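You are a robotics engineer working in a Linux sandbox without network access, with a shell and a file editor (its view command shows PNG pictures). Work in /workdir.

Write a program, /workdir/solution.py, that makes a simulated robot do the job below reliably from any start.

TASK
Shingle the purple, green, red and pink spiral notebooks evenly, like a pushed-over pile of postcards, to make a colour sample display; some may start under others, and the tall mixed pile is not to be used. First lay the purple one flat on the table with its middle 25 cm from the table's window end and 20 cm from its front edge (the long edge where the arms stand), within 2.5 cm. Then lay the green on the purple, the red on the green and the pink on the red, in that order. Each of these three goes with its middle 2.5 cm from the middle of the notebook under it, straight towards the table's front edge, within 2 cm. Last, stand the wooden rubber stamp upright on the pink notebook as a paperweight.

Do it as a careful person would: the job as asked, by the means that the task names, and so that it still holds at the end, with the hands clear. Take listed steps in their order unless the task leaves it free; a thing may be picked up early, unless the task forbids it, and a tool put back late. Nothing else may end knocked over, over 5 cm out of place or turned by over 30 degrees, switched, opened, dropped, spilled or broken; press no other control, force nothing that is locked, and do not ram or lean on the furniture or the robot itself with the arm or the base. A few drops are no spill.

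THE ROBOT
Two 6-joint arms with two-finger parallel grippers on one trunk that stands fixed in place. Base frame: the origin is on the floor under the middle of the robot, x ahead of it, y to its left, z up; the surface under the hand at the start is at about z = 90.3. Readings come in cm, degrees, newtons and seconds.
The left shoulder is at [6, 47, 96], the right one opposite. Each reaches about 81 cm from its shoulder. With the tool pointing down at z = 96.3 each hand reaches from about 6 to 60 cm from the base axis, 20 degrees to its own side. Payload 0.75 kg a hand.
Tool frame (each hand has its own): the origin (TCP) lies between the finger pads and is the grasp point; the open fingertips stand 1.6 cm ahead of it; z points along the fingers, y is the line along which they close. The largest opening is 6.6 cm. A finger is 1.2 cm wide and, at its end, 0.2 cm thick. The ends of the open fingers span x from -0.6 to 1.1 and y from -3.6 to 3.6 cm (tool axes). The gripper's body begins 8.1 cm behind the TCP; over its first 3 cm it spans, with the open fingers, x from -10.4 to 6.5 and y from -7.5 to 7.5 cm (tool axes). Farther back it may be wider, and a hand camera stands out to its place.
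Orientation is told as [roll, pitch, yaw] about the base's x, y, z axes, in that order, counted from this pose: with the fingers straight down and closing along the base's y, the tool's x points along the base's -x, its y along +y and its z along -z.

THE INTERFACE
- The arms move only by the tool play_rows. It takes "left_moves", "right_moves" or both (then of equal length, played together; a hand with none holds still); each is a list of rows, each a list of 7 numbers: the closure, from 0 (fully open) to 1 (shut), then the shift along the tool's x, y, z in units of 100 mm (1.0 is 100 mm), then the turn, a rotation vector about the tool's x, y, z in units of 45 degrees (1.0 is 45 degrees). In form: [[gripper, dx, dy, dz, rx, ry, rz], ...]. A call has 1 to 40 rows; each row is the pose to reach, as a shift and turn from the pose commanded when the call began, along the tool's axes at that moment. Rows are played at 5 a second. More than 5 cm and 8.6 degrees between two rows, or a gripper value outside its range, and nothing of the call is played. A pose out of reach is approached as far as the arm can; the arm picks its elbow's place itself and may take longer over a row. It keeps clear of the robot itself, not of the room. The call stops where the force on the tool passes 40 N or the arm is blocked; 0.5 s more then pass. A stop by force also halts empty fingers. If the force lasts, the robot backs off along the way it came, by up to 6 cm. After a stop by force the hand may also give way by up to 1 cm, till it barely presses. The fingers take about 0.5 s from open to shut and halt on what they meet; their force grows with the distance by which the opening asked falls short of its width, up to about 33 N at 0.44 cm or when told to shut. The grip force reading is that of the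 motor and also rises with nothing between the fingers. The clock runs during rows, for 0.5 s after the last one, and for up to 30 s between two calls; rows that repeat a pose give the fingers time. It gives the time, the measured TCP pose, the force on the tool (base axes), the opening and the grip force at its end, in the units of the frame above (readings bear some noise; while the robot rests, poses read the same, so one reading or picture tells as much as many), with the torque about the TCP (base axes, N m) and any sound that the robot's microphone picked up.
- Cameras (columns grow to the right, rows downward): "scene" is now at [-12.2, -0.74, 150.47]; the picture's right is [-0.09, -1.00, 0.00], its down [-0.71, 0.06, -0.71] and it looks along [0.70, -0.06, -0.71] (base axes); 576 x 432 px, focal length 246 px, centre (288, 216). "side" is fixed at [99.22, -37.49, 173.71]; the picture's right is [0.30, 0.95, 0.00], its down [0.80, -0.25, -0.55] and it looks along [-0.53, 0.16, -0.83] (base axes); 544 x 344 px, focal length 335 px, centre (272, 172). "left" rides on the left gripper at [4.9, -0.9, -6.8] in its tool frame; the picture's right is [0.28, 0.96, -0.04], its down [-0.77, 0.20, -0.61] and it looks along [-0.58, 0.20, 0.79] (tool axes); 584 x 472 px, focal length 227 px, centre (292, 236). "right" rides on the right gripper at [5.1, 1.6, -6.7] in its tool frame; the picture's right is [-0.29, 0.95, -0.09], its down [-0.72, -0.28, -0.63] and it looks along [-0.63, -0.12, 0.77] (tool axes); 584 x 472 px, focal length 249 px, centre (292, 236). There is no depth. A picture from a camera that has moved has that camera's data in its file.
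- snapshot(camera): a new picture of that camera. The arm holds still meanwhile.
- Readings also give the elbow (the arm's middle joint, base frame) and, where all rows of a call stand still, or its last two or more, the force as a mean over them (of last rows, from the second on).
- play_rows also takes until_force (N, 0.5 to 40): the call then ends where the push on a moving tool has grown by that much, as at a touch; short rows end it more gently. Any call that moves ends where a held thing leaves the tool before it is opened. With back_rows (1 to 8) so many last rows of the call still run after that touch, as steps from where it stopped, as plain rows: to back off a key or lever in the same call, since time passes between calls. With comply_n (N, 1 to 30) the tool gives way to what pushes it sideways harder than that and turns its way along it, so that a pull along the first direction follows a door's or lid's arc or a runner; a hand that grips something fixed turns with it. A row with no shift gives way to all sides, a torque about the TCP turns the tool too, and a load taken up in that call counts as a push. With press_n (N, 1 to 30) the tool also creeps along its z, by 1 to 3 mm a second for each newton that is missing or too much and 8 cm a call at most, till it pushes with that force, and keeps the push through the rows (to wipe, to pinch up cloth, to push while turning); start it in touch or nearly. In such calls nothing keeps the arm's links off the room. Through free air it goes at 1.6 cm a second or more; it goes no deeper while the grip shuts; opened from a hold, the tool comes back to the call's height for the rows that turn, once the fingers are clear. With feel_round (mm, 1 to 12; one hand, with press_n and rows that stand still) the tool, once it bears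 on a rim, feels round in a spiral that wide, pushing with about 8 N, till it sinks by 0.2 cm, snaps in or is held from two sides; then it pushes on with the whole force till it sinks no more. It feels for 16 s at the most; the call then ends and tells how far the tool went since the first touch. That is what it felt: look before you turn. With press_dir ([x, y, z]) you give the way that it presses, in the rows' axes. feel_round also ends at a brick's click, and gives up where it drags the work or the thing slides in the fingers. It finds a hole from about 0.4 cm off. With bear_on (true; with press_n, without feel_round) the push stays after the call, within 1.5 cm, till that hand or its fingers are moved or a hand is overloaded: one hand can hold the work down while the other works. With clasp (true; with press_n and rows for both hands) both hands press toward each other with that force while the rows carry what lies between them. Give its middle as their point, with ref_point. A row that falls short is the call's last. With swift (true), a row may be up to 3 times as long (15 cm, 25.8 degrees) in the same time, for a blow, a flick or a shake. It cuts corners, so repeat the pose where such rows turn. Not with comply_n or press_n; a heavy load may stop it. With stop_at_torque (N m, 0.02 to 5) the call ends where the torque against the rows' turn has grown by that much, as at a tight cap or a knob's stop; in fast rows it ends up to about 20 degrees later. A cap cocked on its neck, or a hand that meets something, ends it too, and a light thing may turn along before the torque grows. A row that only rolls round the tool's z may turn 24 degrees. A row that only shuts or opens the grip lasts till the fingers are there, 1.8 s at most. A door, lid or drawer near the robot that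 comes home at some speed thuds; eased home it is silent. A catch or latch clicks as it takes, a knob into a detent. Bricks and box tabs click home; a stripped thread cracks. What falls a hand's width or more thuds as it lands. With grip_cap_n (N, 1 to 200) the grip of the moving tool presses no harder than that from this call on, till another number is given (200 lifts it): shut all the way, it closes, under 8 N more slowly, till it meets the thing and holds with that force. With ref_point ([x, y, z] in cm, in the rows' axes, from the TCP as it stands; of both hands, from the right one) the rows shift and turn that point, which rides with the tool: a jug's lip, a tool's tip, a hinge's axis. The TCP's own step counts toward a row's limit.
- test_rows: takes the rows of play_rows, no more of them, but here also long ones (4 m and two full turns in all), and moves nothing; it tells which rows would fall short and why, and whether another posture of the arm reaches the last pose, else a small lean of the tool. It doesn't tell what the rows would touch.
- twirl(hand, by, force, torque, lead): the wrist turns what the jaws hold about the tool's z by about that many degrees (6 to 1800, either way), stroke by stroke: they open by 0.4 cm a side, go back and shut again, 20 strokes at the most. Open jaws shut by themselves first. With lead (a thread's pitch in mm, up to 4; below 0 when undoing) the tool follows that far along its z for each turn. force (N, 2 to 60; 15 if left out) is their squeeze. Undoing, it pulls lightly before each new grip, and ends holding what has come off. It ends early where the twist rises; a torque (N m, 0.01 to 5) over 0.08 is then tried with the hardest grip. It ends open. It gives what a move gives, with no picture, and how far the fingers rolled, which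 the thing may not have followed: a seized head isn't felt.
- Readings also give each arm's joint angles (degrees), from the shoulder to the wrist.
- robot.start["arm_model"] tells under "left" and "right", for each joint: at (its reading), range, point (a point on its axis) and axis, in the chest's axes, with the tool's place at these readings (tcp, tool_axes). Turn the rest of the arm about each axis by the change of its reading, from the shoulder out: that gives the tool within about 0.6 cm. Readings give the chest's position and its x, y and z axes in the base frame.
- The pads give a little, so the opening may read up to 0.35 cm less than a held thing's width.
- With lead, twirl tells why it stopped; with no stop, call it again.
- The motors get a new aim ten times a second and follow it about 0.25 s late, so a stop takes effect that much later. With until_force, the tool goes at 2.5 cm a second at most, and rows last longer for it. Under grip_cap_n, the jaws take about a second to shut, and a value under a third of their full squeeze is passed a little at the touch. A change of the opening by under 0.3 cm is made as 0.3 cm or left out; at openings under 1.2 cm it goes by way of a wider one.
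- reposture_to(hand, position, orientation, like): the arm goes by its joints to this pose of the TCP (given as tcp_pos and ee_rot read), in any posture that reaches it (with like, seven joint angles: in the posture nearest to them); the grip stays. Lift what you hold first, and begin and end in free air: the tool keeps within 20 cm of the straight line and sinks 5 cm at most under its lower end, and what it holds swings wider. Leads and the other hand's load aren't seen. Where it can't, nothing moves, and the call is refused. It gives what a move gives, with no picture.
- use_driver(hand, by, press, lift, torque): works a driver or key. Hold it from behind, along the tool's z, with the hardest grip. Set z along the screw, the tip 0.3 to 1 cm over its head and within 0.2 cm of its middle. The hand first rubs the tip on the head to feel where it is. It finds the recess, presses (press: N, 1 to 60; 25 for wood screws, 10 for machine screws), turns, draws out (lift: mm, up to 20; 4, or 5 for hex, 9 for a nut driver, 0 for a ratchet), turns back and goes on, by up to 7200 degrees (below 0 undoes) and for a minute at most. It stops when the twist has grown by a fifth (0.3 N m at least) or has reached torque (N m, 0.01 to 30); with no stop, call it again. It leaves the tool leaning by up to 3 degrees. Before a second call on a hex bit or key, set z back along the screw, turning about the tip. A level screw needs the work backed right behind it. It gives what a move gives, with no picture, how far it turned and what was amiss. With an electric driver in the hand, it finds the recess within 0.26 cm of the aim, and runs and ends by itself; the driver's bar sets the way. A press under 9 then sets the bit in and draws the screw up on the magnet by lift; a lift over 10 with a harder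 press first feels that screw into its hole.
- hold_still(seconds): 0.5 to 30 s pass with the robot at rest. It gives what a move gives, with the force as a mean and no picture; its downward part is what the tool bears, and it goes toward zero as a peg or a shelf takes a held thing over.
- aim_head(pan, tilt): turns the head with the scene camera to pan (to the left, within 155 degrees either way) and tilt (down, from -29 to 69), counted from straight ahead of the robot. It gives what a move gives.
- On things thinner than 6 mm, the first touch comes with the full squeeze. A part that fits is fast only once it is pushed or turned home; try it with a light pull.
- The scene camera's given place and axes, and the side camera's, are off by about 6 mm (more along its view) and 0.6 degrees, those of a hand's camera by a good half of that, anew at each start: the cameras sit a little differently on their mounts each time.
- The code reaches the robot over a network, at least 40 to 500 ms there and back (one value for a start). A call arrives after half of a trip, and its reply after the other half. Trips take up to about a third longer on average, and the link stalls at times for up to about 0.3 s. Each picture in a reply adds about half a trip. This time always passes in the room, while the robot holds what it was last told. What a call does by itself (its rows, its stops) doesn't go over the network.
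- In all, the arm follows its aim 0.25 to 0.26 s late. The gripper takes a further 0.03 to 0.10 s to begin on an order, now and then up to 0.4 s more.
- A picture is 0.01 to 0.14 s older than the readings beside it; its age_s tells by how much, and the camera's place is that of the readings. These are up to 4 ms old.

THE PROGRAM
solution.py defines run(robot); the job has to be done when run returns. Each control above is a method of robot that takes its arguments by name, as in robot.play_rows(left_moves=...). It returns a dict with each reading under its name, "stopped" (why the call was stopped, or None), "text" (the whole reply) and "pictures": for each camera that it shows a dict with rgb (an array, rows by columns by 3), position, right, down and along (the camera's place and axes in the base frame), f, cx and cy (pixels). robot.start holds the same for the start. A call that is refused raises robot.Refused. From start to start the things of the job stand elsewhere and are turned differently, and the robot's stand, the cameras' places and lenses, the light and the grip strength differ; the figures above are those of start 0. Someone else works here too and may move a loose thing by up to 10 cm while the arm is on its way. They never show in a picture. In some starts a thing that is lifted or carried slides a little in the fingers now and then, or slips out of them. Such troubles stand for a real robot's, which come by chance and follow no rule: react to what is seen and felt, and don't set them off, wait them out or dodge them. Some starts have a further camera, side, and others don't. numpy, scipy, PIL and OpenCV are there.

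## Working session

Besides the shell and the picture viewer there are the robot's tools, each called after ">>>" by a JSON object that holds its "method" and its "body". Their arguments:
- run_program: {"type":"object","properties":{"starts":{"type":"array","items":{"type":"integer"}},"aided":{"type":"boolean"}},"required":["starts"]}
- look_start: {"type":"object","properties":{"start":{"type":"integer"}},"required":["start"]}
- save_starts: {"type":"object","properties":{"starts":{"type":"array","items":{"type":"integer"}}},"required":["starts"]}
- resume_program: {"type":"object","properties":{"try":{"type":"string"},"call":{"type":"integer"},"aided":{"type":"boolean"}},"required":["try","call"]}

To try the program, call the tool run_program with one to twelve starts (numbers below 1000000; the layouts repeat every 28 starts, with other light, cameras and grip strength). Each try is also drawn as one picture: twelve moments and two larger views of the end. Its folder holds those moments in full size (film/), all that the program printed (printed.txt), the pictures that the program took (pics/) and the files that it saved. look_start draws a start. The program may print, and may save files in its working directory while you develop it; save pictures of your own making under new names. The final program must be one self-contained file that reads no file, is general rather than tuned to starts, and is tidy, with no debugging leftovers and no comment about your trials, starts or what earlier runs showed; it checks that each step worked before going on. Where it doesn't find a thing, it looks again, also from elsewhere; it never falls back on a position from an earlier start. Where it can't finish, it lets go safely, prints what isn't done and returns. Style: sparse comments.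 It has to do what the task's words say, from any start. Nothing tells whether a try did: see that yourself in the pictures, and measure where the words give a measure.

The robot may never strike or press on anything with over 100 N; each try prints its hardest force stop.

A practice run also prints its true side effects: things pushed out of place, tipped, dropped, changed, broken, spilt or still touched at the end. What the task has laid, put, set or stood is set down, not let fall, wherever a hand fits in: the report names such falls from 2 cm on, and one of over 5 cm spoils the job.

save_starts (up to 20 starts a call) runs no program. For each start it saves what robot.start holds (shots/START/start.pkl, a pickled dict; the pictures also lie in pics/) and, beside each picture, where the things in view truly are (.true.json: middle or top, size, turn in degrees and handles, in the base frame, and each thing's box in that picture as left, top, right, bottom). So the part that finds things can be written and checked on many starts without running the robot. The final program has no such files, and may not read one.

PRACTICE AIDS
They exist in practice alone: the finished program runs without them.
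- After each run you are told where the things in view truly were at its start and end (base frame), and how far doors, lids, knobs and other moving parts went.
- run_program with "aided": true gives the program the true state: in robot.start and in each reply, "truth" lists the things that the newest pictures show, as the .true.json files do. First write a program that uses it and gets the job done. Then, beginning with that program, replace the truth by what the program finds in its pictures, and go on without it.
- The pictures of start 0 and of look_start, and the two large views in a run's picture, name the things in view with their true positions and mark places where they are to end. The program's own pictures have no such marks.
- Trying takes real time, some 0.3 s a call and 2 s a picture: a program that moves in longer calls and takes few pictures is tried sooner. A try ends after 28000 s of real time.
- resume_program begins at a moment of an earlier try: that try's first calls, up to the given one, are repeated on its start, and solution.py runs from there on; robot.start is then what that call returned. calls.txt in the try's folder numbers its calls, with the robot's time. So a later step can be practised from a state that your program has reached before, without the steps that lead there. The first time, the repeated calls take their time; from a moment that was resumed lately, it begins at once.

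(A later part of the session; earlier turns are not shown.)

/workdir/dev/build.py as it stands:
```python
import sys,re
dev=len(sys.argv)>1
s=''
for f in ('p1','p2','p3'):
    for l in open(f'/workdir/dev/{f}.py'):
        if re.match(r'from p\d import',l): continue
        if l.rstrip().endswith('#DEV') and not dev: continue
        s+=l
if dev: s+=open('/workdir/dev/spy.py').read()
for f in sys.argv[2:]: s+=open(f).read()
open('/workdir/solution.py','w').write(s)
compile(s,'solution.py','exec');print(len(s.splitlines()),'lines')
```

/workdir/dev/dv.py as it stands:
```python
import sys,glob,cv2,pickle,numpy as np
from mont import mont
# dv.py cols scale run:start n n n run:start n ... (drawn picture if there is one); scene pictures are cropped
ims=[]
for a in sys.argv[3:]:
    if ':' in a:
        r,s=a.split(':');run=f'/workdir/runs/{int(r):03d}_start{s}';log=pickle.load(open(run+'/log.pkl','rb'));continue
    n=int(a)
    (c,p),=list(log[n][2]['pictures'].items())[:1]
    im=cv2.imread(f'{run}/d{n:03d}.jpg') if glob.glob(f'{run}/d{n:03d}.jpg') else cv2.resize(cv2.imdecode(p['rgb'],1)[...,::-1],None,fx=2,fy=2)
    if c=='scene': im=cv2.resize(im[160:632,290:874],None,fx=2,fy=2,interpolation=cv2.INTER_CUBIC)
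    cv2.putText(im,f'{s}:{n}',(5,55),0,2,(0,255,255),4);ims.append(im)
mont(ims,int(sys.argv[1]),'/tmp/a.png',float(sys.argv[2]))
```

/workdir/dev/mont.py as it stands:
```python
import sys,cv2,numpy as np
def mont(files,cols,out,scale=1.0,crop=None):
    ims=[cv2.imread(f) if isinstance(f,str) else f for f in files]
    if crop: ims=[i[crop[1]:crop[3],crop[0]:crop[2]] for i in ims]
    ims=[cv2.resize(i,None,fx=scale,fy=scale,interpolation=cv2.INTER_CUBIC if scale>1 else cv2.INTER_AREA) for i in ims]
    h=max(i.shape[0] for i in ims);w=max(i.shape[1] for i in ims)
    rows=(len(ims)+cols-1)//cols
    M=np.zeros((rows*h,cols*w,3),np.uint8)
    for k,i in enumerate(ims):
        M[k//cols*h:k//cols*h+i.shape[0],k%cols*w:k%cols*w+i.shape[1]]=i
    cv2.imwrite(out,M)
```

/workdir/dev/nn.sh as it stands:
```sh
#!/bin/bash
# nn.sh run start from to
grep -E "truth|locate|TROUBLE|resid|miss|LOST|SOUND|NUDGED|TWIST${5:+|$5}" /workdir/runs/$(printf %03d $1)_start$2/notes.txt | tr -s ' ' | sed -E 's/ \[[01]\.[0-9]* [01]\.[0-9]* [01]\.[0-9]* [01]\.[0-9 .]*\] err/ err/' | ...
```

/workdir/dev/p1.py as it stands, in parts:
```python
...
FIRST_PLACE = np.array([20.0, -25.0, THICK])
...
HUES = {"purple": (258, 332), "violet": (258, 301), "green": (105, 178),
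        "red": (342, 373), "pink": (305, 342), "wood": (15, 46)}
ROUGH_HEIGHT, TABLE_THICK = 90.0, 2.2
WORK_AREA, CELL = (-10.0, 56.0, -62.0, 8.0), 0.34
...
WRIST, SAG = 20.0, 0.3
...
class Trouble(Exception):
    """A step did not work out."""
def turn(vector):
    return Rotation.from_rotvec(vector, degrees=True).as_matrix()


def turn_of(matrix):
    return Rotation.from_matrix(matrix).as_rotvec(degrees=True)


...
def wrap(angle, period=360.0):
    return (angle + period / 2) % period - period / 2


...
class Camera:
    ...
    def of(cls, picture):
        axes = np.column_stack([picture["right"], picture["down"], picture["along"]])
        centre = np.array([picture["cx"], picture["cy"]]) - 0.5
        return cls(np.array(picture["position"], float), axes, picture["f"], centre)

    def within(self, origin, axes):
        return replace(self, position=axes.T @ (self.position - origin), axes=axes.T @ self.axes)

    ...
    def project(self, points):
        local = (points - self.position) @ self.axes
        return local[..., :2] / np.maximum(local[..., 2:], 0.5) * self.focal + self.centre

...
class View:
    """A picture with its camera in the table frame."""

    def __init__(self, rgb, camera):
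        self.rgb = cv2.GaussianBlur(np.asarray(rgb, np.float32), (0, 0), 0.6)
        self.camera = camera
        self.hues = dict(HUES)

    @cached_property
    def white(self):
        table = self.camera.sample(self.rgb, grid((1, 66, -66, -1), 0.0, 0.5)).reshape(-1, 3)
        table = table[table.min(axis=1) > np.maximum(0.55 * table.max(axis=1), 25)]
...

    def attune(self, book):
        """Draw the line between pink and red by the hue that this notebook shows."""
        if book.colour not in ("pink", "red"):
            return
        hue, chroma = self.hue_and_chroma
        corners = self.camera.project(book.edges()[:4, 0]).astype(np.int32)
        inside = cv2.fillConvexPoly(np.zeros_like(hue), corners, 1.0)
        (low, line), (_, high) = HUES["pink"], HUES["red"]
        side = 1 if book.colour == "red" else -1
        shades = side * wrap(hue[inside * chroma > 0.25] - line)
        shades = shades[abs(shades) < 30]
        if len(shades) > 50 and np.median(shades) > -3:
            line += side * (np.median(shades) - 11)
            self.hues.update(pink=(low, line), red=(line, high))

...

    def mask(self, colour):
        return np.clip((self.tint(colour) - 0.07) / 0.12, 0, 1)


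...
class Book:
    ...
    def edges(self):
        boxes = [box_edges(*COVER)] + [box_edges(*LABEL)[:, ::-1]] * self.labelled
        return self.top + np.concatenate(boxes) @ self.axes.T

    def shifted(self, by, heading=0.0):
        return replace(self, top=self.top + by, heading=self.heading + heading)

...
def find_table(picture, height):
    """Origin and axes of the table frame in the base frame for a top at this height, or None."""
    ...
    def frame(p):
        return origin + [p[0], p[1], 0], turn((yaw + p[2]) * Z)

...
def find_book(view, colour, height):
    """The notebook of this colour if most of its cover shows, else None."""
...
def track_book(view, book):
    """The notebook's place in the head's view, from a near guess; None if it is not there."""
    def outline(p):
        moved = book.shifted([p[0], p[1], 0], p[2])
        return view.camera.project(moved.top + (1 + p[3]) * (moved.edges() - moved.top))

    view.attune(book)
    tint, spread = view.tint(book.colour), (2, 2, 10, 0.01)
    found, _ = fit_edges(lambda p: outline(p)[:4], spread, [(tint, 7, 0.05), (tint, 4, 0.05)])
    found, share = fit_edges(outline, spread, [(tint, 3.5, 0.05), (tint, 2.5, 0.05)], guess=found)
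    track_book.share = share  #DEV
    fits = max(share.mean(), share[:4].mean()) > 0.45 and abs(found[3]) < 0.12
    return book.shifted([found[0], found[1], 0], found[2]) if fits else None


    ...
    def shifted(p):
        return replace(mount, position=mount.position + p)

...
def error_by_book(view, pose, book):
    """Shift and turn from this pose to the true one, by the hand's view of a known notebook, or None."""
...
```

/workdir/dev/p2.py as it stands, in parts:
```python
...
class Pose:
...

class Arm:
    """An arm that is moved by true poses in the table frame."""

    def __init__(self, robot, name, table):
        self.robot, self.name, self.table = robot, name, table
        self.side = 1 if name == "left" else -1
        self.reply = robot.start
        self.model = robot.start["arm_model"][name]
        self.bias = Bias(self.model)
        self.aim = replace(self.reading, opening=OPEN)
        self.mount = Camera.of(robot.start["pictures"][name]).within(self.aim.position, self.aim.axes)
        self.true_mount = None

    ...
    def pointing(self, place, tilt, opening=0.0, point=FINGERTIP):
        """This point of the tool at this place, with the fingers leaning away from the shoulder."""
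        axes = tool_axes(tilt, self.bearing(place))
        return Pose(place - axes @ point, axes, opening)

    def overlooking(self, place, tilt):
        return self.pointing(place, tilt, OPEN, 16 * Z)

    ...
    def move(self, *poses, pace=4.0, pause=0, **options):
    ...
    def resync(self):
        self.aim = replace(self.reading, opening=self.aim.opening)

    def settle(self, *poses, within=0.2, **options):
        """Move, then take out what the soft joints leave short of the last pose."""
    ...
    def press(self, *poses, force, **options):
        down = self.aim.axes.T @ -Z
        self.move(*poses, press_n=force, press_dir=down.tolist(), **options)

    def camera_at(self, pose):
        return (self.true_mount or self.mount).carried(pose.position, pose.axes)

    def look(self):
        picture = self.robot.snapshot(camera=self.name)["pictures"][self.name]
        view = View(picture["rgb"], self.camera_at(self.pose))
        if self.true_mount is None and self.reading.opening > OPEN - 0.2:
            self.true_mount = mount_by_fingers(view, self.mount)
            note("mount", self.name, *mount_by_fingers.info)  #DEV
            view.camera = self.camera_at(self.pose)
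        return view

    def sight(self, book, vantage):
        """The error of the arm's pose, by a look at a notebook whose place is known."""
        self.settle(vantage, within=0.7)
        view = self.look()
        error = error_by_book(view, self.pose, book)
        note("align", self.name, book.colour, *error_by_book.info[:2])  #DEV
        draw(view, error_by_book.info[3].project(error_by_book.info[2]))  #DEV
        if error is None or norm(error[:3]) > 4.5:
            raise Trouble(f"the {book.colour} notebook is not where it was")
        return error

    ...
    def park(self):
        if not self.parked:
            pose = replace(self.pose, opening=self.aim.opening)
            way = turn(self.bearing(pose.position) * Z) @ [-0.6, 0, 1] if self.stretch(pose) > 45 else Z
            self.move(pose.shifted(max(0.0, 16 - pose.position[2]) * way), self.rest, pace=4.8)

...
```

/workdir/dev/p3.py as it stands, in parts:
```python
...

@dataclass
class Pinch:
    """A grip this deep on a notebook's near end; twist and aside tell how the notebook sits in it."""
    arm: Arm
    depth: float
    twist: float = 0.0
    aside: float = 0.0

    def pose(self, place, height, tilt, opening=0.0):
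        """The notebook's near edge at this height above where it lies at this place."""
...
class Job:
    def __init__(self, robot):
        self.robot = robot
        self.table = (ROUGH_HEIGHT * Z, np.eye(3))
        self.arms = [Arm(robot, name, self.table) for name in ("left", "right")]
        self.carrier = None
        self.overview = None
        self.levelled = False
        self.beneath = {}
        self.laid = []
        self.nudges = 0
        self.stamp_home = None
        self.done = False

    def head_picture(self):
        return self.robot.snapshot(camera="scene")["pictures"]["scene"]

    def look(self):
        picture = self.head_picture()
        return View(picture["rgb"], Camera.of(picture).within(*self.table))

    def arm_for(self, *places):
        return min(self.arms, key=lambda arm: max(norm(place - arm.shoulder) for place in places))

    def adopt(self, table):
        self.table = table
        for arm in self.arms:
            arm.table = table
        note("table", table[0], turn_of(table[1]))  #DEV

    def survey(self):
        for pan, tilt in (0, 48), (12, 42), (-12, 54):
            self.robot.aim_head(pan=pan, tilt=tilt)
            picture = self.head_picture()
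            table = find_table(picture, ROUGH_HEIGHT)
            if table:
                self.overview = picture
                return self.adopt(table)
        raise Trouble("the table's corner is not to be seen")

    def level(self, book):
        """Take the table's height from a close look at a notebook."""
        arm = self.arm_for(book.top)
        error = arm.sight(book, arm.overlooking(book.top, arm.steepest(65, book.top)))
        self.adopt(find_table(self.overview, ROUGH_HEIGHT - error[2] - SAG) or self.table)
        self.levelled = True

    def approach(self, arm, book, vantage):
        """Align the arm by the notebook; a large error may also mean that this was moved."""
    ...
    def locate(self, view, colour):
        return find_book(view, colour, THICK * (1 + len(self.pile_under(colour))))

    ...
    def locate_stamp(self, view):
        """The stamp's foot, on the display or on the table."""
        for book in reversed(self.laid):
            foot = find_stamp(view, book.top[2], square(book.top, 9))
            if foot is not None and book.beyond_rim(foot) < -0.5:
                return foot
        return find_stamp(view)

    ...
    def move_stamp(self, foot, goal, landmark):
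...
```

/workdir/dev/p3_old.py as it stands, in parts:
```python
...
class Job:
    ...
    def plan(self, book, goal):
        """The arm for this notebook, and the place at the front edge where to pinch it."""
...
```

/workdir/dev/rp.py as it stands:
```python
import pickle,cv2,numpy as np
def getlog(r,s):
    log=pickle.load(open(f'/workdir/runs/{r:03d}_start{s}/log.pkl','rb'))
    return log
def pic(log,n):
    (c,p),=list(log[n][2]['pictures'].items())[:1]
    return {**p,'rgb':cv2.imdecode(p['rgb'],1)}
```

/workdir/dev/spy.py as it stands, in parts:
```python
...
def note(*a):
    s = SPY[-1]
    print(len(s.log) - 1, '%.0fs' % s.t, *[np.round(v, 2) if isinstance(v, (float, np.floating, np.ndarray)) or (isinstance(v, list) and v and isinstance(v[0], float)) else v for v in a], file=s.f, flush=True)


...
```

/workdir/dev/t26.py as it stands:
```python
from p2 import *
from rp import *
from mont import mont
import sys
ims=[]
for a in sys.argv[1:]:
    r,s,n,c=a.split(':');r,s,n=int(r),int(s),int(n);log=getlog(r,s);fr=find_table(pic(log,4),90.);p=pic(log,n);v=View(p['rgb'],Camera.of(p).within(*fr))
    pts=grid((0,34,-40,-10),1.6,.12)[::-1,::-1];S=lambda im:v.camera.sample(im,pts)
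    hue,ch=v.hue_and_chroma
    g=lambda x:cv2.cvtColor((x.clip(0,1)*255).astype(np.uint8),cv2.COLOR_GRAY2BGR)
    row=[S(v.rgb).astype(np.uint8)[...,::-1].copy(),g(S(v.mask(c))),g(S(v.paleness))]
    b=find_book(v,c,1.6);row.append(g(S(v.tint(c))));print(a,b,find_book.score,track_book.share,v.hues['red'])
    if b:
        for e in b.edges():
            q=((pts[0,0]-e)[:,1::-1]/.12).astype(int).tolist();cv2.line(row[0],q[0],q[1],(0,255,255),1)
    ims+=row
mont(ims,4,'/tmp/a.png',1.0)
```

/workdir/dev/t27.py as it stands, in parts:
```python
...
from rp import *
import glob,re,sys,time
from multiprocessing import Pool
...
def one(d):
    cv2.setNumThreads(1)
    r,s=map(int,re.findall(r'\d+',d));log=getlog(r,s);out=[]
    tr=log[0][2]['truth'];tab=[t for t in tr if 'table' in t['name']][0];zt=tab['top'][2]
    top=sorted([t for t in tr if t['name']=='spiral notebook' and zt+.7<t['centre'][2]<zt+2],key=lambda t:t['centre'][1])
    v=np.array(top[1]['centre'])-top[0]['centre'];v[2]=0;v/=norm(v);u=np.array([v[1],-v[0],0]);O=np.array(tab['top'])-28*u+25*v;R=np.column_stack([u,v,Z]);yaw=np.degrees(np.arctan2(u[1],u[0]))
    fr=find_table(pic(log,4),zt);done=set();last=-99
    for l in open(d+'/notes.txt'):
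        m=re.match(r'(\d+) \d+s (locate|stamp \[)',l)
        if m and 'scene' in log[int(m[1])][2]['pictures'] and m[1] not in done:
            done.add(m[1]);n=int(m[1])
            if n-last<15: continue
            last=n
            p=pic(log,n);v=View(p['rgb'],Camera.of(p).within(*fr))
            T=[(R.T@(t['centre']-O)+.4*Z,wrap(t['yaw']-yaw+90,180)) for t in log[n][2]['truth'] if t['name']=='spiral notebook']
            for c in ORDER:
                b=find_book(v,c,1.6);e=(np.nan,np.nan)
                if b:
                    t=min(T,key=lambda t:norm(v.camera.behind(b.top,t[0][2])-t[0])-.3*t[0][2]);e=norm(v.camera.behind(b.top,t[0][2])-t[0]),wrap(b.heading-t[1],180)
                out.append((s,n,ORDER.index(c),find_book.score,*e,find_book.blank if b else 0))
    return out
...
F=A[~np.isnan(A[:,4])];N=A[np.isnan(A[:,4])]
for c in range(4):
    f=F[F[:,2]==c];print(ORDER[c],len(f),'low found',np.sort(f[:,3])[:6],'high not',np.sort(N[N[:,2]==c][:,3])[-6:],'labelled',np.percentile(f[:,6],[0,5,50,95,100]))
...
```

```bash
cd /workdir/dev && python3 - <<'E'
s=open('p1.py').read()
old=s[s.index('HUES = '):s.index('ROUGH_HEIGHT, TABLE')]
s=s.replace(old,'''HUES = {"purple": (258, 335), "violet": (258, 304), "pink": (308, 344), "red": (344, 373),
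        "green": (105, 178), "wood": (15, 46)}
USUAL_HUE = {"pink": 332.5, "red": 353.5}
''')
s=s.replace('''    """A picture with its camera in the table frame."""

    def __init__(self, rgb, camera):''','''    """A picture with its camera in the table frame; drift is how far the light shifts the reddish hues."""

    def __init__(self, rgb, camera, drift=0.0):''')
s=s.replace('''        self.camera = camera
        self.hues = dict(HUES)
''','''        self.camera, self.drift = camera, drift
''')
old=s[s.index('    def attune'):s.index('    def mask(self')]
s=s.replace(old,'''    def drift_by(self, book):
        """The drift as this notebook shows it."""
        if book.colour not in USUAL_HUE:
            return self.drift
        hue, chroma = self.hue_and_chroma
        corners = self.camera.project(book.edges()[:4, 0]).astype(np.int32)
        inside = cv2.fillConvexPoly(np.zeros_like(hue), corners, 1.0)
        drifts = wrap(hue[inside * chroma > 0.25] - USUAL_HUE[book.colour])
        drifts = drifts[abs(drifts - self.drift) < 15]
        return float(np.median(drifts)) if len(drifts) > 50 else self.drift

    def tint(self, colour):
        hue, chroma = self.hue_and_chroma
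        low, high = HUES[colour]
        drift = 0.0 if colour in ("green", "wood") else self.drift
        outside = np.abs(wrap(hue - drift - (low + high) / 2)) - (high - low) / 2
        return np.clip(0.5 - outside / 6, 0, 1) * chroma

''')
s=s.replace('''    view.attune(book)
    tint, spread''','''    tint, spread''')
s=s.replace('''    view.attune(book)
    mount =''','''    view.drift = view.drift_by(book)
    mount =''')
open('p1.py','w').write(s)
s=open('p2.py').read()
s=s.replace('''class Arm:
''','''@dataclass
class Room:
    """What is known of the room: the table frame's origin and axes, and the drift of the hues."""
    table: tuple = (ROUGH_HEIGHT * Z, np.eye(3))
    drift: float = 0.0


class Arm:
''')
s=s.replace('robot, name, table):\n        self.robot, self.name, self.table = robot, name, table','robot, name, room):\n        self.robot, self.name, self.room = robot, name, room')
s=s.replace('self.table','self.room.table')
s=s.replace('View(picture["rgb"], self.camera_at(self.pose))','View(picture["rgb"], self.camera_at(self.pose), self.room.drift)')
s=s.replace('''*error_by_book.info[:2])  #DEV''','''*error_by_book.info[:2], "drift", view.drift - self.room.drift)  #DEV''')
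open('p2.py','w').write(s)
s=open('p3.py').read()
s=s.replace('''        self.table = (ROUGH_HEIGHT * Z, np.eye(3))
        self.arms = [Arm(robot, name, self.table)''','''        self.room = Room()
        self.arms = [Arm(robot, name, self.room)''')
old=s[s.index('    def look(self)'):s.index('    def arm_for')]
s=s.replace(old,'''    def look(self, picture=None):
        picture = picture or self.head_picture()
        return View(picture["rgb"], Camera.of(picture).within(*self.room.table), self.room.drift)

''')
old=s[s.index('    def adopt'):s.index('    def level')]
s=s.replace(old,'''    def survey(self):
        for pan, tilt in (0, 48), (12, 42), (-12, 54):
            self.robot.aim_head(pan=pan, tilt=tilt)
            picture = self.head_picture()
            table = find_table(picture, ROUGH_HEIGHT)
            if table:
                break
        else:
            raise Trouble("the table's corner is not to be seen")
        self.overview, self.room.table = picture, table
        view = self.look(picture)
        book = self.locate(view, "red") or self.locate(view, "pink")
        if book:
            self.room.drift = view.drift_by(book)
        note("table", table[0], turn_of(table[1]), "drift", self.room.drift)  #DEV

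''')
s=s.replace('''        self.adopt(find_table(self.overview, ROUGH_HEIGHT - error[2] - SAG) or self.table)
''','''        self.room.table = find_table(self.overview, ROUGH_HEIGHT - error[2] - SAG) or self.room.table
        note("table", self.room.table[0], turn_of(self.room.table[1]))  #DEV
''')
open('p3.py','w').write(s)
s=open('t27.py').read()
s=s.replace("done=set();last=-99","done=set();last=-99;p=pic(log,4);v=View(p['rgb'],Camera.of(p).within(*fr));dr=v.drift_by(find_book(v,'red',.8))")
s=s.replace("p=pic(log,n);v=View(p['rgb'],Camera.of(p).within(*fr))","p=pic(log,n);v=View(p['rgb'],Camera.of(p).within(*fr),dr)")
open('t27.py','w').write(s)
E
grep -n "self.table\|adopt\|attune" p?.py; time python3 t27.py '/workdir/runs/01[2-7]*'
```

```text
purple 119 low found [0.8  0.8  0.8  0.81 0.82 0.82] high not [0.47 0.47 0.47 0.47 0.47 0.47] labelled [0.97 0.98 1.   1.   1.  ]
green 140 low found [0.84 0.85 0.85 0.86 0.86 0.86] high not [0.36 0.38 0.4  0.43 0.44 0.44] labelled [0.92 0.94 0.99 1.   1.  ]
red 267 low found [0.72 0.78 0.78 0.78 0.78 0.79] high not [0.39 0.39 0.39 0.39 0.4  0.56] labelled [0.69 0.81 0.92 0.99 1.  ]
pink 116 low found [0.68 0.73 0.73 0.73 0.73 0.73] high not [0.52 0.52 0.52 0.53 0.53 0.74] labelled [-0.   -0.    0.    0.03  0.06]
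[]
real	4m27.783s
user	8m22.736s
sys	0m0.452s
```

```bash
cd /workdir/dev && sed -i "s/v=View(p\['rgb'\],Camera.of(p).within(\*fr))/q=pic(log,4);v=View(q['rgb'],Camera.of(q).within(*fr));v=View(p['rgb'],Camera.of(p).within(*fr),v.drift_by(find_book(v,'red',.8)))/; s/v.hues\['red'\]/v.drift/" t26.py && python3 t26.py 16:2:271:pink 17:37:297:pink | cut -c1-250
```

```text
16:2:271:pink Book(colour='pink', top=array([ 10.28922984, -18.60346646,   1.6       ]), heading=np.float64(184.07172030300222), labelled=False, slope=0.0) 0.77316743 [0.3 1.  0.3 1. ] 6.512115478515625
17:37:297:pink Book(colour='pink', top=array([ 13.28792305, -24.4244541 ,   1.6       ]), heading=np.float64(2.692547202890779), labelled=False, slope=0.0) 0.73308396 [1. 1. 1. 1.] 7.44464111328125
```

View /tmp/a.png

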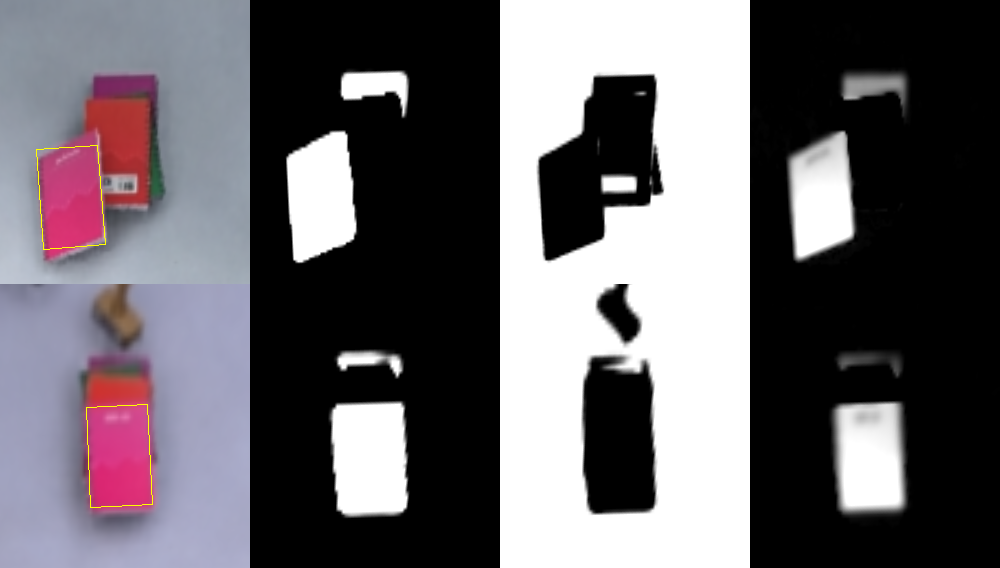

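```bash
cd /workdir/dev && nproc && echo "print(N[N[:,3]>.55])" >> t27.py && sed -i 's/for c in ORDER:$/for c in os.environ.get("C"," ".join(ORDER)).split():/; s/^import glob,re,sys,time/import glob,re,sys,time,os/; s/^for c in range(4):/for c in np.unique(F[:,2]).astype(int):/' t27.py && C="pink" python3 t27.py '/workdir/runs/01[2-7]*'
```

```text
2
pink 116 low found [0.68 0.73 0.73 0.73 0.73 0.73] high not [0.52 0.52 0.52 0.53 0.53 0.74] labelled [-0.   -0.    0.    0.03  0.06]
[]
[[ 23.   351.     3.     0.74    nan    nan   0.  ]]
```

```bash
cd /workdir/dev && python3 t26.py 14:23:351:pink | cut -c1-250; ./nn.sh 14 23 335 352
```

```text
14:23:351:pink None 0.74440753 [1.  1.  1.  0.3] -1.49627685546875
348 567s NUDGED right tip [ 6.57 -25.06 2.48] F [-10.8 -10.3 -2.3] open 0.0
351 572s truth s[ 12.7 -25. 1.9] y1 t5
351 572s locate pink [ 11.51 -25.18 3.2 ] 180.15 err [-1.19 -0.19 0.9 ] -0.42
351 572s miss pink [0.85 0.04 0. ] 0.15
```

View /tmp/a.png

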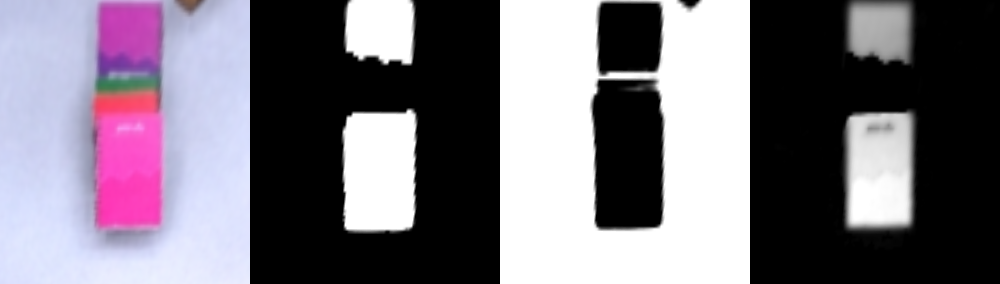

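```bash
cd /workdir/dev && sed -i 's/abs(found\[3\]) < 0.12/abs(found[3]) < 0.2/' p1.py && cat > e4.py <<'E'


# practice only: the robot disarranges things between its steps
_advance = Job.advance
def _drag(job, colour, by, swing=0.0):
    for arm in job.arms: arm.park()
    book = job.locate(job.look(), colour)
    arm = job.arm_for(book.top, FIRST_PLACE)
    job.approach(arm, book, arm.overlooking(book.top, 60))
    touch = arm.pointing(book.top, 60, 4.0 if swing else 0.0)
    arm.settle(touch.shifted(Z), within=0.4, pace=2.5)
    arm.press(touch.shifted(.5 * Z), force=2, pause=8)
    about = turn(swing * Z)
    end = Pose(book.top + [*by, 0] + about @ (touch.position - book.top), about @ touch.axes, touch.opening)
    arm.press(end.shifted(.5 * Z), force=2, pace=1.0)
    arm.move(end.shifted(4 * Z), pace=1.0); arm.resync()
    note("TWIST vandal", colour, by, swing)
def _stamp(job, to):
    for arm in job.arms: arm.park()
    view = job.look(); job.stamp_home = job.locate_stamp(view)
    job.move_stamp(job.stamp_home, np.array([*to, 0.0]), job.locate(view, "purple"))
    note("TWIST vandal stamp")
def _is(job, upper, lower): return job.beneath.get(upper) == lower
PLANS = [
    [(lambda j: j.levelled, lambda j: _drag(j, "purple", (0, 6))), (lambda j: _is(j, "green", "purple"), lambda j: _drag(j, "red", (-4, -6), 25))],
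    [(lambda j: j.levelled and _is(j, "purple", None), lambda j: _drag(j, "purple", (3, 7), 30)), (lambda j: len(j.laid) == 2, lambda j: _drag(j, "green", (0, -6.5)))],
    [(lambda j: j.levelled, lambda j: _stamp(j, (24, -24))), (lambda j: _is(j, "red", "green"), lambda j: _drag(j, "pink", (8, 2), -50))],
]
def _vandal(job):
    if not hasattr(job, "plan"):
        job.plan = list(PLANS[WHICH(job.robot.start)])
    if job.plan and job.plan[0][0](job):
        job.plan.pop(0)[1](job)
    _advance(job)
Job.advance = _vandal
E
for k in 0 1 2 3 4 5; do echo "WHICH = lambda s: $k" > w$k.py; done; python3 build.py dev e4.py w0.py
```

```text
1241 lines
```

>>> {"method": "run_program", "body": {"starts": [37], "aided": true}}

```text
start 37: the program ran to its end; ended at 417 s after 264 calls; force stops 0; side effects: none; picture: runs/018_start37/film.png
truly, at the start (base frame, cm): spiral notebook middle [35.2, -26.1, 90.2], turned -91.0 degrees; packing table window end top [51.4, -13.2, 89.0], turned -91.0 degrees; spiral notebook middle [36.7, -26.1, 89.4], turned -91.0 degrees; spiral notebook middle [35.8, 0.9, 90.2], turned -91.0 degrees; spiral notebook middle [37.3, 1.2, 89.4], turned -91.0 degrees; rubber stamp middle [54.2, -12.8, 92.9], turned -141.0 degrees; notebook cover middle [35.8, 1.1, 90.6], turned to -0.0 degrees (shut 0.0, open 185.0); notebook cover middle [37.3, 1.1, 89.8], turned to -0.0 degrees (shut 0.0, open 185.0); notebook cover middle [35.2, -25.9, 90.6], turned to -0.0 degrees (shut 0.0, open 185.0); notebook cover middle [36.7, -25.9, 89.8], turned to -0.0 degrees (shut 0.0, open 185.0); tape end middle [33.7, -59.3, 99.6], its own corners [[29.4, -58.0, 97.9], [29.3, -60.4, 97.9], [38.0, -60.6, 101.6], [38.1, -58.2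, 101.6]], 100% lying open; tape reel middle [39.1, -59.4, 96.4], turned to 0.1 degrees (shut 0.0, open 360.0); wire nippers middle [55.5, -45.9, 89.5], turned -78.0 degrees; tape dispenser middle [37.1, -59.4, 93.6], turned -92.0 degrees; nipper handle middle [55.0, -50.0, 89.5], turned to -0.0 degrees (shut 0.0, open 16.0); ink pad middle [68.6, -2.9, 89.8], turned -124.0 degrees
truly, at the end (base frame, cm): spiral notebook middle [43.8, -12.7, 89.4], turned -88.0 degrees; packing table window end top [51.4, -13.2, 89.0], turned -91.0 degrees; spiral notebook middle [41.8, -13.0, 90.2], turned -87.0 degrees; spiral notebook middle [39.0, -13.0, 91.0], turned -87.0 degrees; spiral notebook middle [37.2, 1.6, 89.4], turned -94.0 degrees; rubber stamp middle [54.2, -12.8, 92.9], turned -141.0 degrees; tape end middle [33.7, -59.3, 99.6], its own corners [[29.4, -58.0, 97.9], [29.3, -60.4, 97.9], [38.0, -60.6, 101.6], [38.1, -58.2, 101.6]], 100% lying open; tape reel middle [39.1, -59.4, 96.4], turned to 0.1 degrees (shut 0.0, open 360.0); tape dispenser middle [37.1, -59.4, 93.6], turned -92.0 degrees; wire nippers middle [55.5, -45.9, 89.5], turned -78.0 degrees; nipper handle middle [55.0, -50.0, 89.5], turned to -0.0 degrees (shut 0.0, open 16.0); notebook cover middle [39.0, -12.8, 91.4], turned to -0.0 degrees (shut 0.0, open 185.0); notebook cover middle [41.8, -12.9, 90.6], turned to -0.0 degrees (shut 0.0, open 185.0); notebook cover middle [43.8, -12.5, 89.8], turned to -0.0 degrees (shut 0.0, open 185.0); notebook cover middle [60.1, -62.8, 93.7], turned to -0.0 degrees (shut 0.0, open 185.0); spiral notebook middle [60.0, -62.6, 93.3], turned -85.0 degrees
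truly, parts that move: notebook cover turns from 0 (shut) to 185 (open) degrees: -0 at the start, -0 to -0 on the way, -0 at the end; notebook cover turns from 0 (shut) to 185 (open) degrees: -0 at the start, -0 to -0 on the way, -0 at the end; notebook cover turns from 0 (shut) to 185 (open) degrees: -0 at the start, -0 to -0 on the way, -0 at the end; notebook cover turns from 0 (shut) to 185 (open) degrees: -0 at the start, -0 to -0 on the way, -0 at the end; tape reel turns from 0 (shut) to 360 (open) degrees: 0.1 at the start, 0.1 to 0.1 on the way, 0.1 at the end; nipper handle turns from 0 (shut) to 16 (open) degrees: -0 at the start, -0 to -0 on the way, -0 at the end; notebook cover turns from 0 (shut) to 185 (open) degrees: -0 at the start, -0 to -0 on the way, -0 at the end; notebook cover turns from 0 (shut) to 185 (open) degrees: -0 at the start, -0 to -0 on the way, -0 at the end
Setback: the stamp is not where it was
Setback: the stamp is not where it was
Setback: the stamp is not where it was
Setback: the stamp is not where it was
Setback: the stamp is not where it was
Setback: the stamp is not where it was
Setback: the stamp is not where it was
Setback: the stamp is not where it was
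Setback: the stamp is not where it was
Setback: the stamp is not where it was
Not done: laying the pink notebook, standing the stamp on top.
```

```bash
cd /workdir/dev && python3 build.py dev e4.py w1.py
```

```text
1241 lines
```

>>> {"method": "run_program", "body": {"starts": [61], "aided": true}}

```text
start 61: the program ran to its end; ended at 694 s after 462 calls; force stops 0; side effects: none; picture: runs/019_start61/film.png
truly, at the start (base frame, cm): spiral notebook middle [38.6, -22.4, 91.6], turned -87.0 degrees; packing table window end top [53.9, -8.4, 90.5], turned -87.0 degrees; spiral notebook middle [40.1, -22.3, 90.8], turned -87.0 degrees; spiral notebook middle [37.1, 4.6, 91.6], turned -87.0 degrees; spiral notebook middle [38.6, 5.0, 90.8], turned -87.0 degrees; rubber stamp middle [59.1, -26.4, 94.4], turned 80.0 degrees; notebook cover middle [38.6, -22.2, 92.0], turned to -0.0 degrees (shut 0.0, open 185.0); notebook cover middle [40.1, -22.1, 91.2], turned to -0.0 degrees (shut 0.0, open 185.0); notebook cover middle [37.1, 4.7, 92.0], turned to -0.0 degrees (shut 0.0, open 185.0); notebook cover middle [38.6, 4.8, 91.2], turned to -0.0 degrees (shut 0.0, open 185.0); tape end middle [39.8, -55.6, 101.1], its own corners [[35.3, -54.7, 99.4], [35.5, -57.1, 99.4], [44.1, -56.6, 103.0], [44.0, -54.2, 103.0]], 100% lying open; wire nippers middle [61.7, -39.0, 91.0], turned -116.0 degrees; nipper handle middle [58.8, -42.0, 91.0], turned to -0.0 degrees (shut 0.0, open 16.0); tape reel middle [45.1, -55.4, 97.9], turned to 0.1 degrees (shut 0.0, open 360.0); tape dispenser middle [43.1, -55.5, 95.1], turned -87.0 degrees; ink pad middle [70.1, -4.2, 91.3], turned -38.0 degrees
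truly, at the end (base frame, cm): spiral notebook middle [46.1, -9.3, 90.8], turned -84.0 degrees; packing table window end top [53.9, -8.4, 90.5], turned -87.0 degrees; spiral notebook middle [43.4, -9.8, 91.6], turned -84.0 degrees; spiral notebook middle [41.0, -10.1, 92.4], turned -84.0 degrees; spiral notebook middle [38.7, -10.0, 93.2], turned -83.0 degrees; rubber stamp middle [40.6, -10.2, 97.6], turned 106.0 degrees; tape end middle [39.8, -55.6, 101.1], its own corners [[35.3, -54.7, 99.4], [35.5, -57.1, 99.4], [44.1, -56.6, 103.0], [44.0, -54.2, 103.0]], 100% lying open; tape reel middle [45.1, -55.4, 97.9], turned to 0.1 degrees (shut 0.0, open 360.0); tape dispenser middle [43.1, -55.5, 95.1], turned -87.0 degrees; notebook cover middle [38.7, -10.1, 93.6], turned to -0.0 degrees (shut 0.0, open 185.0); nipper handle middle [58.8, -42.0, 91.0], turned to -0.0 degrees (shut 0.0, open 16.0); notebook cover middle [41.0, -9.9, 92.8], turned to -0.0 degrees (shut 0.0, open 185.0); wire nippers middle [61.7, -39.0, 91.0], turned -116.0 degrees; notebook cover middle [43.4, -9.6, 92.0], turned to -0.0 degrees (shut 0.0, open 185.0); notebook cover middle [46.1, -9.1, 91.2], turned to -0.0 degrees (shut 0.0, open 185.0); notebook cover middle [66.3, -57.1, 95.2], turned to -0.0 degrees (shut 0.0, open 185.0)
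truly, parts that move: notebook cover turns from 0 (shut) to 185 (open) degrees: -0 at the start, -0 to -0 on the way, -0 at the end; notebook cover turns from 0 (shut) to 185 (open) degrees: -0 at the start, -0 to -0 on the way, -0 at the end; notebook cover turns from 0 (shut) to 185 (open) degrees: -0 at the start, -0 to -0 on the way, -0 at the end; notebook cover turns from 0 (shut) to 185 (open) degrees: -0 at the start, -0 to -0 on the way, -0 at the end; nipper handle turns from 0 (shut) to 16 (open) degrees: -0 at the start, -0 to -0 on the way, -0 at the end; tape reel turns from 0 (shut) to 360 (open) degrees: 0.1 at the start, 0.1 to 0.1 on the way, 0.1 at the end; notebook cover turns from 0 (shut) to 185 (open) degrees: -0 at the start, -0 to -0 on the way, -0 at the end; notebook cover turns from 0 (shut) to 185 (open) degrees: -0 at the start, -0 to -0 on the way, -0 at the end
Done.
```

```bash
cd /workdir/dev && python3 build.py dev e4.py w2.py
```

```text
1241 lines
```

>>> {"method": "run_program", "body": {"starts": [74], "aided": true}}

```text
start 74: the program ran to its end; ended at 462 s after 331 calls; force stops 0; side effects: none; picture: runs/020_start74/film.png
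truly, at the start (base frame, cm): spiral notebook middle [32.2, -17.4, 90.3], turned -84.0 degrees; packing table window end top [46.8, -2.7, 89.1], turned -84.0 degrees; spiral notebook middle [33.7, -17.2, 89.5], turned -84.0 degrees; spiral notebook middle [29.6, 9.5, 90.3], turned -84.0 degrees; spiral notebook middle [31.0, 10.0, 89.5], turned -84.0 degrees; rubber stamp middle [48.1, 3.3, 93.0], turned -80.0 degrees; notebook cover middle [29.5, 9.7, 90.7], turned to -0.0 degrees (shut 0.0, open 185.0); notebook cover middle [32.2, -17.2, 90.7], turned to -0.0 degrees (shut 0.0, open 185.0); notebook cover middle [33.7, -17.1, 89.9], turned to -0.0 degrees (shut 0.0, open 185.0); notebook cover middle [31.0, 9.8, 89.9], turned to -0.0 degrees (shut 0.0, open 185.0); wire nippers middle [56.7, -36.1, 89.6], turned -53.0 degrees; tape end middle [34.8, -50.5, 99.7], its own corners [[30.3, -49.8, 98.0], [30.5, -52.1, 98.0], [39.2, -51.3, 101.7], [39.0, -49.0, 101.7]], 100% lying open; tape reel middle [40.1, -50.0, 96.5], turned to 0.1 degrees (shut 0.0, open 360.0); tape dispenser middle [38.1, -50.2, 93.7], turned -85.0 degrees; marker pen middle [62.9, -10.1, 90.0], turned -26.0 degrees; nipper handle middle [58.0, -40.0, 89.6], turned to -0.0 degrees (shut 0.0, open 16.0)
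truly, at the end (base frame, cm): spiral notebook middle [39.1, -4.0, 89.5], turned -82.0 degrees; packing table window end top [46.8, -2.7, 89.1], turned -84.0 degrees; spiral notebook middle [37.0, -4.6, 90.3], turned -83.0 degrees; spiral notebook middle [34.2, -5.2, 91.1], turned -81.0 degrees; spiral notebook middle [31.8, -4.9, 91.9], turned -85.0 degrees; rubber stamp middle [33.8, -4.2, 96.2], turned -96.0 degrees; tape end middle [34.8, -50.5, 99.7], its own corners [[30.3, -49.8, 98.0], [30.5, -52.1, 98.0], [39.2, -51.3, 101.7], [39.0, -49.0, 101.7]], 100% lying open; tape reel middle [40.1, -50.0, 96.5], turned to 0.1 degrees (shut 0.0, open 360.0); tape dispenser middle [38.1, -50.2, 93.7], turned -85.0 degrees; wire nippers middle [56.7, -36.1, 89.6], turned -53.0 degrees; nipper handle middle [58.0, -40.0, 89.6], turned to -0.0 degrees (shut 0.0, open 16.0); notebook cover middle [61.3, -50.9, 93.9], turned to -0.0 degrees (shut 0.0, open 185.0); spiral notebook middle [61.3, -50.7, 93.5], turned -78.0 degrees; notebook cover middle [61.2, -51.3, 93.1], turned to -0.0 degrees (shut 0.0, open 185.0); spiral notebook middle [61.3, -51.5, 92.7], turned -78.0 degrees; notebook cover middle [61.2, -51.2, 92.3], turned to -0.0 degrees (shut 0.0, open 185.0)
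truly, parts that move: notebook cover turns from 0 (shut) to 185 (open) degrees: -0 at the start, -0 to -0 on the way, -0 at the end; notebook cover turns from 0 (shut) to 185 (open) degrees: -0 at the start, -0 to -0 on the way, -0 at the end; notebook cover turns from 0 (shut) to 185 (open) degrees: -0 at the start, -0 to -0 on the way, -0 at the end; notebook cover turns from 0 (shut) to 185 (open) degrees: -0 at the start, -0 to -0 on the way, -0 at the end; tape reel turns from 0 (shut) to 360 (open) degrees: 0.1 at the start, 0.1 to 0.1 on the way, 0.1 at the end; nipper handle turns from 0 (shut) to 16 (open) degrees: -0 at the start, -0 to -0 on the way, -0 at the end; notebook cover turns from 0 (shut) to 185 (open) degrees: -0 at the start, -0 to -0 on the way, -0 at the end; notebook cover turns from 0 (shut) to 185 (open) degrees: -0 at the start, -0 to -0 on the way, -0 at the end
Setback: the right arm stopped: stopped in row 10 (right hand): the held thing left the tool; the commanded pose is now the measured one
Done.
```

```bash
cd /workdir/dev && python3 fin.py 19 20; for a in "18 37" "19 61" "20 74"; do set -- $a; echo "== $a"; grep -E "truth|TWIST|SOUND|LOST|TROUBLE|stamp \[|stamp None" /workdir/runs/0$1_start$2/notes.txt | tr -s ' ' | sed -E 's/^([0-9]+) [0-9]+s (truth )?/\1 /; s/\[ /[/g; s/ t0//g' | cut -c1-70 | head -34 | paste -sd'|'; done; python3 dv.py 3 0.4 18:37 $(grep -E "stamp (\[|None)" /workdir/runs/018_start37/notes.txt | head -3 | cut -d' ' -f1)
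```

```text
19 61 (0.2 -0.5 y3 t0) (-0.2 -0.3 y3 t0) (0.1 -0.2 y3 t0) (0.2 0.2 y4 t0) stamp [ 1.9 -0.3  4.4] 0
20 74 (0.2 -0.6 y2 t0) (0.4 -0.4 y1 t0) (-0.3 -0.3 y3 t0) (0.1 0.5 y-1 t0) stamp [2.1 0.5 4.3] 0
[0.07, -0.19, 2.4] [0.22, 0.35, 1.28]
== 18 37
0 s[12.1 -38.3 1.2] y0 s[13.6 -38.2 0.4] y0 s[12.1 -11.3 1.2] y0 s[13.|16 TWIST vandal purple (0, 6) 0.0|18 s[12.3 -33.7 1.1] y0 t11 s[13.6 -37.9 0.4] y0|33 s[5.1 -32.9 1. ] y-5 t9 s[6.3 -37.9 0.4] y-3|43 s[3.7 -32.6 1. ] y-6 t9 s[4.7 -37.9 0.4] y-5|58 s[4.2 -25.2 4.8] y2 t12|73 s[20.4 -24.7 0.4] y3|87 s[2.7 -38.3 0.4] y-6|98 s[3.5 -24.7 4.7] y0 t11|111 s[18.4 -25. 1.2] y4|125 SOUND ['heard: thud']|125 TWIST vandal red (-4, -6) 25|127 s[11.2 -13.6 1.2] y-7 s[13.6 -10.5 0.4] y-3|135 s[12.2 -12.8 1.2] y-7 t1|139 s[3.4 -13.9 0.7] y-7 t6|149 s[1.9 -20. 0.4] y6|162 s[3.7 -24.2 5.3] y0 t10|175 s[15.6 -25.1 2. ] y4|175 stamp [20.86 -24.05 2.4 ] 0.5 [-0.8 0.29 -0. ] 0.64|181 stamp [31. -23.79 -0.2 ] 0.96 [6.39 2.51 -2.6 ] 0.95|181 TROUBLE the stamp is not where it was|184 stamp [20.86 -24.03 2.4 ] 0.51 [-0.79 0.31 -0. ] 0.7|188 stamp [31.07 -23.73 -0.17] 0.96 [6.71 2.55 -2.57] 0.95|188 TROUBLE the stamp is not where it was|191 stamp [20.83 -24.04 2.4 ] 0.51 [-0.83 0.29 -0. ] 0.66|199 stamp [31.14 -23.77 -0.17] 0.97 [6.56 2.52 -2.57] 0.98|199 TROUBLE the stamp is not where it was|202 stamp [20.86 -24.02 2.4 ] 0.51 [-0.8 0.32 -0. ] 0.59|208 stamp [31.19 -23.73 -0.15] 0.97 [6.08 2.29 -2.55] 0.98|208 TROUBLE the stamp is not where it was|211 stamp [20.85 -24.06 2.4 ] 0.51 [-0.81 0.27 -0. ] 0.64|217 stamp [31.19 -23.86 -0.07] 0.97 [5.84 2.19 -2.47] 0.98|217 TROUBLE the stamp is not where it was|220 stamp [20.86 -24.05 2.4 ] 0.51 [-0.8 0.28 -0. ] 0.66
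== 19 61
0 s[11.9 -38.1 1.1] y-0 s[13.5 -38.1 0.3] y-0 s[11.9 -11.1 1.1] y-0 s[|20 s[8.5 -38.4 1.1] y-0 s[10.1 -38.4 0.3] y-0|30 s[5.4 -39. 1.1] y-0 s[7. -39. 0.3] y-0|41 s[2.4 -39.3 1.1] y-0 s[4.1 -39.4 0.3] y-0|52 s[3.2 -25.3 5.1] y1 t10|66 s[19.9 -25.6 0.3] y2|73 TWIST vandal purple (3, 7) 30|75 s[22.6 -19.8 0.3] y6|85 s[19.8 -25.2 0.3] y6|95 s[2.2 -39.7 0.3] y-0|106 s[3.4 -24.9 5.3] y-0 t10|119 s[17.3 -25.6 1.1] y1|129 s[9.8 -11.6 1.1] y-0 s[11.3 -11.2 0.3] y-0|137 TWIST vandal green (0, -6.5) 0.0|139 s[19.5 -31.7 0.3] y6 s[17.1 -32.1 1.1] y1|149 s[17.2 -32.1 0.3] y6 s[14.8 -32.6 1.1] y1|159 s[15.1 -32.6 0.3] y6 s[12.5 -33. 1.1] y1|169 s[12.8 -32.9 0.3] y6 s[10.3 -33.3 1.1] y1|180 s[10.7 -33.3 0.3] y6 s[8.1 -33.6 1.1] y1|191 s[8.7 -33.5 0.3] y6 s[6.1 -33.9 1.1] y1|203 s[7. -33.8 0.3] y6 s[4.3 -34.2 1.1] y1|214 s[5.1 -34. 0.3] y3 s[2.5 -34.2 1.1] y-2|224 s[3.5 -43.1 4.9] y1 t10|233 s[3.7 -43.6 0.3] y4|243 s[2.3 -34.6 0.3] y3|266 s[20.2 -25.5 0.3] y3|277 s[2.4 -43.7 0.3] y4|300 s[17.4 -25.8 1.1] y3|310 s[7.7 -12.1 1.1] y-0 s[9.2 -11.8 0.3] y-0|321 s[5.3 -12.5 1.1] y-0 s[6.8 -12.3 0.3] y-0|327 r[32.2 -43.3 3.9] y-13|331 s[2.7 -12.9 1.1] y-0 s[4.2 -12.9 0.3] y-0|345 s[3.4 -25.7 5.7] y-0 t9|357 s[14.1 -26. 1.9] y2
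== 20 74
0 s[12.1 -38.2 1.2] y0 s[13.6 -38.2 0.4] y0 s[12.1 -11.2 1.2] y0 s[13.|9 stamp [29.94 -19.19 -0. ] 1.0 [-0.31 0.06 -0. ] 1.0|18 stamp [30.91 -20.16 -0.21] 0.99 [0.47 -0.23 -0.21] 0.8|21 stamp [31.01 -20.06 -0.26] 0.98 [-2.6 2.15 -0.26] 0.36|27 r[30.1 -19. 5.7] y4 t1|36 TWIST vandal stamp|38 r[23.3 -23.3 3.9] y-3|38 stamp [23.51 -23.33 -0. ] 0.99 [-0.49 0.17 -0. ] 1.0|44 stamp [24.24 -24.44 -0.3 ] 0.98 [0.48 -0.36 -0.3 ] 0.82|47 stamp [24.35 -24.32 -0.23] 0.98 [-2.59 2.67 -0.23] 0.32|56 r[23.3 -23.2 6.5] y-3 t2|64 r[28.8 -18.6 3.9] y4|76 s[10.4 -38.4 1.2] y0 s[13.2 -38.1 0.4] y0|87 s[8.9 -38.7 1.2] y0|95 s[10.5 -37.9 1.2] y-2|99 s[2.4 -39.1 1.2] y-3 s[6.3 -39. 0.4] y0|112 s[3.4 -25.1 5.2] y0 t10|126 s[20.2 -25.6 0.4] y2|138 s[2.7 -39.3 0.4] y0|149 TROUBLE the right arm stopped: stopped in row 10 (right hand): the|152 s[5.4 -27.1 0.4] y-1|163 s[2.6 -27.5 0.4] y-1|176 s[3.7 -26. 5.3] y-1 t10|191 s[18.2 -26. 1.2] y1|201 s[10.3 -10.9 1.2] y0 s[12.3 -11. 0.4] y-1|211 s[7.8 -10.7 1.2] y0 s[10.2 -11.2 0.4] y-1|222 s[6.6 -11. 1.2] y0 s[9.5 -11.3 0.4] y-1|233 s[3.4 -11.2 1.2] y-1 s[6.3 -11.5 0.4] y-1|245 s[4. -25.6 5.5] y1 t11|257 s[15.2 -26.2 2. ] y3|265 TWIST vandal pink (8, 2) -50|267 s[13.1 -9.6 0.4] y-18|278 s[2.3 -9.5 0.4] y-7|290 s[3.8 -25.9 7.9] y-2 t9
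```

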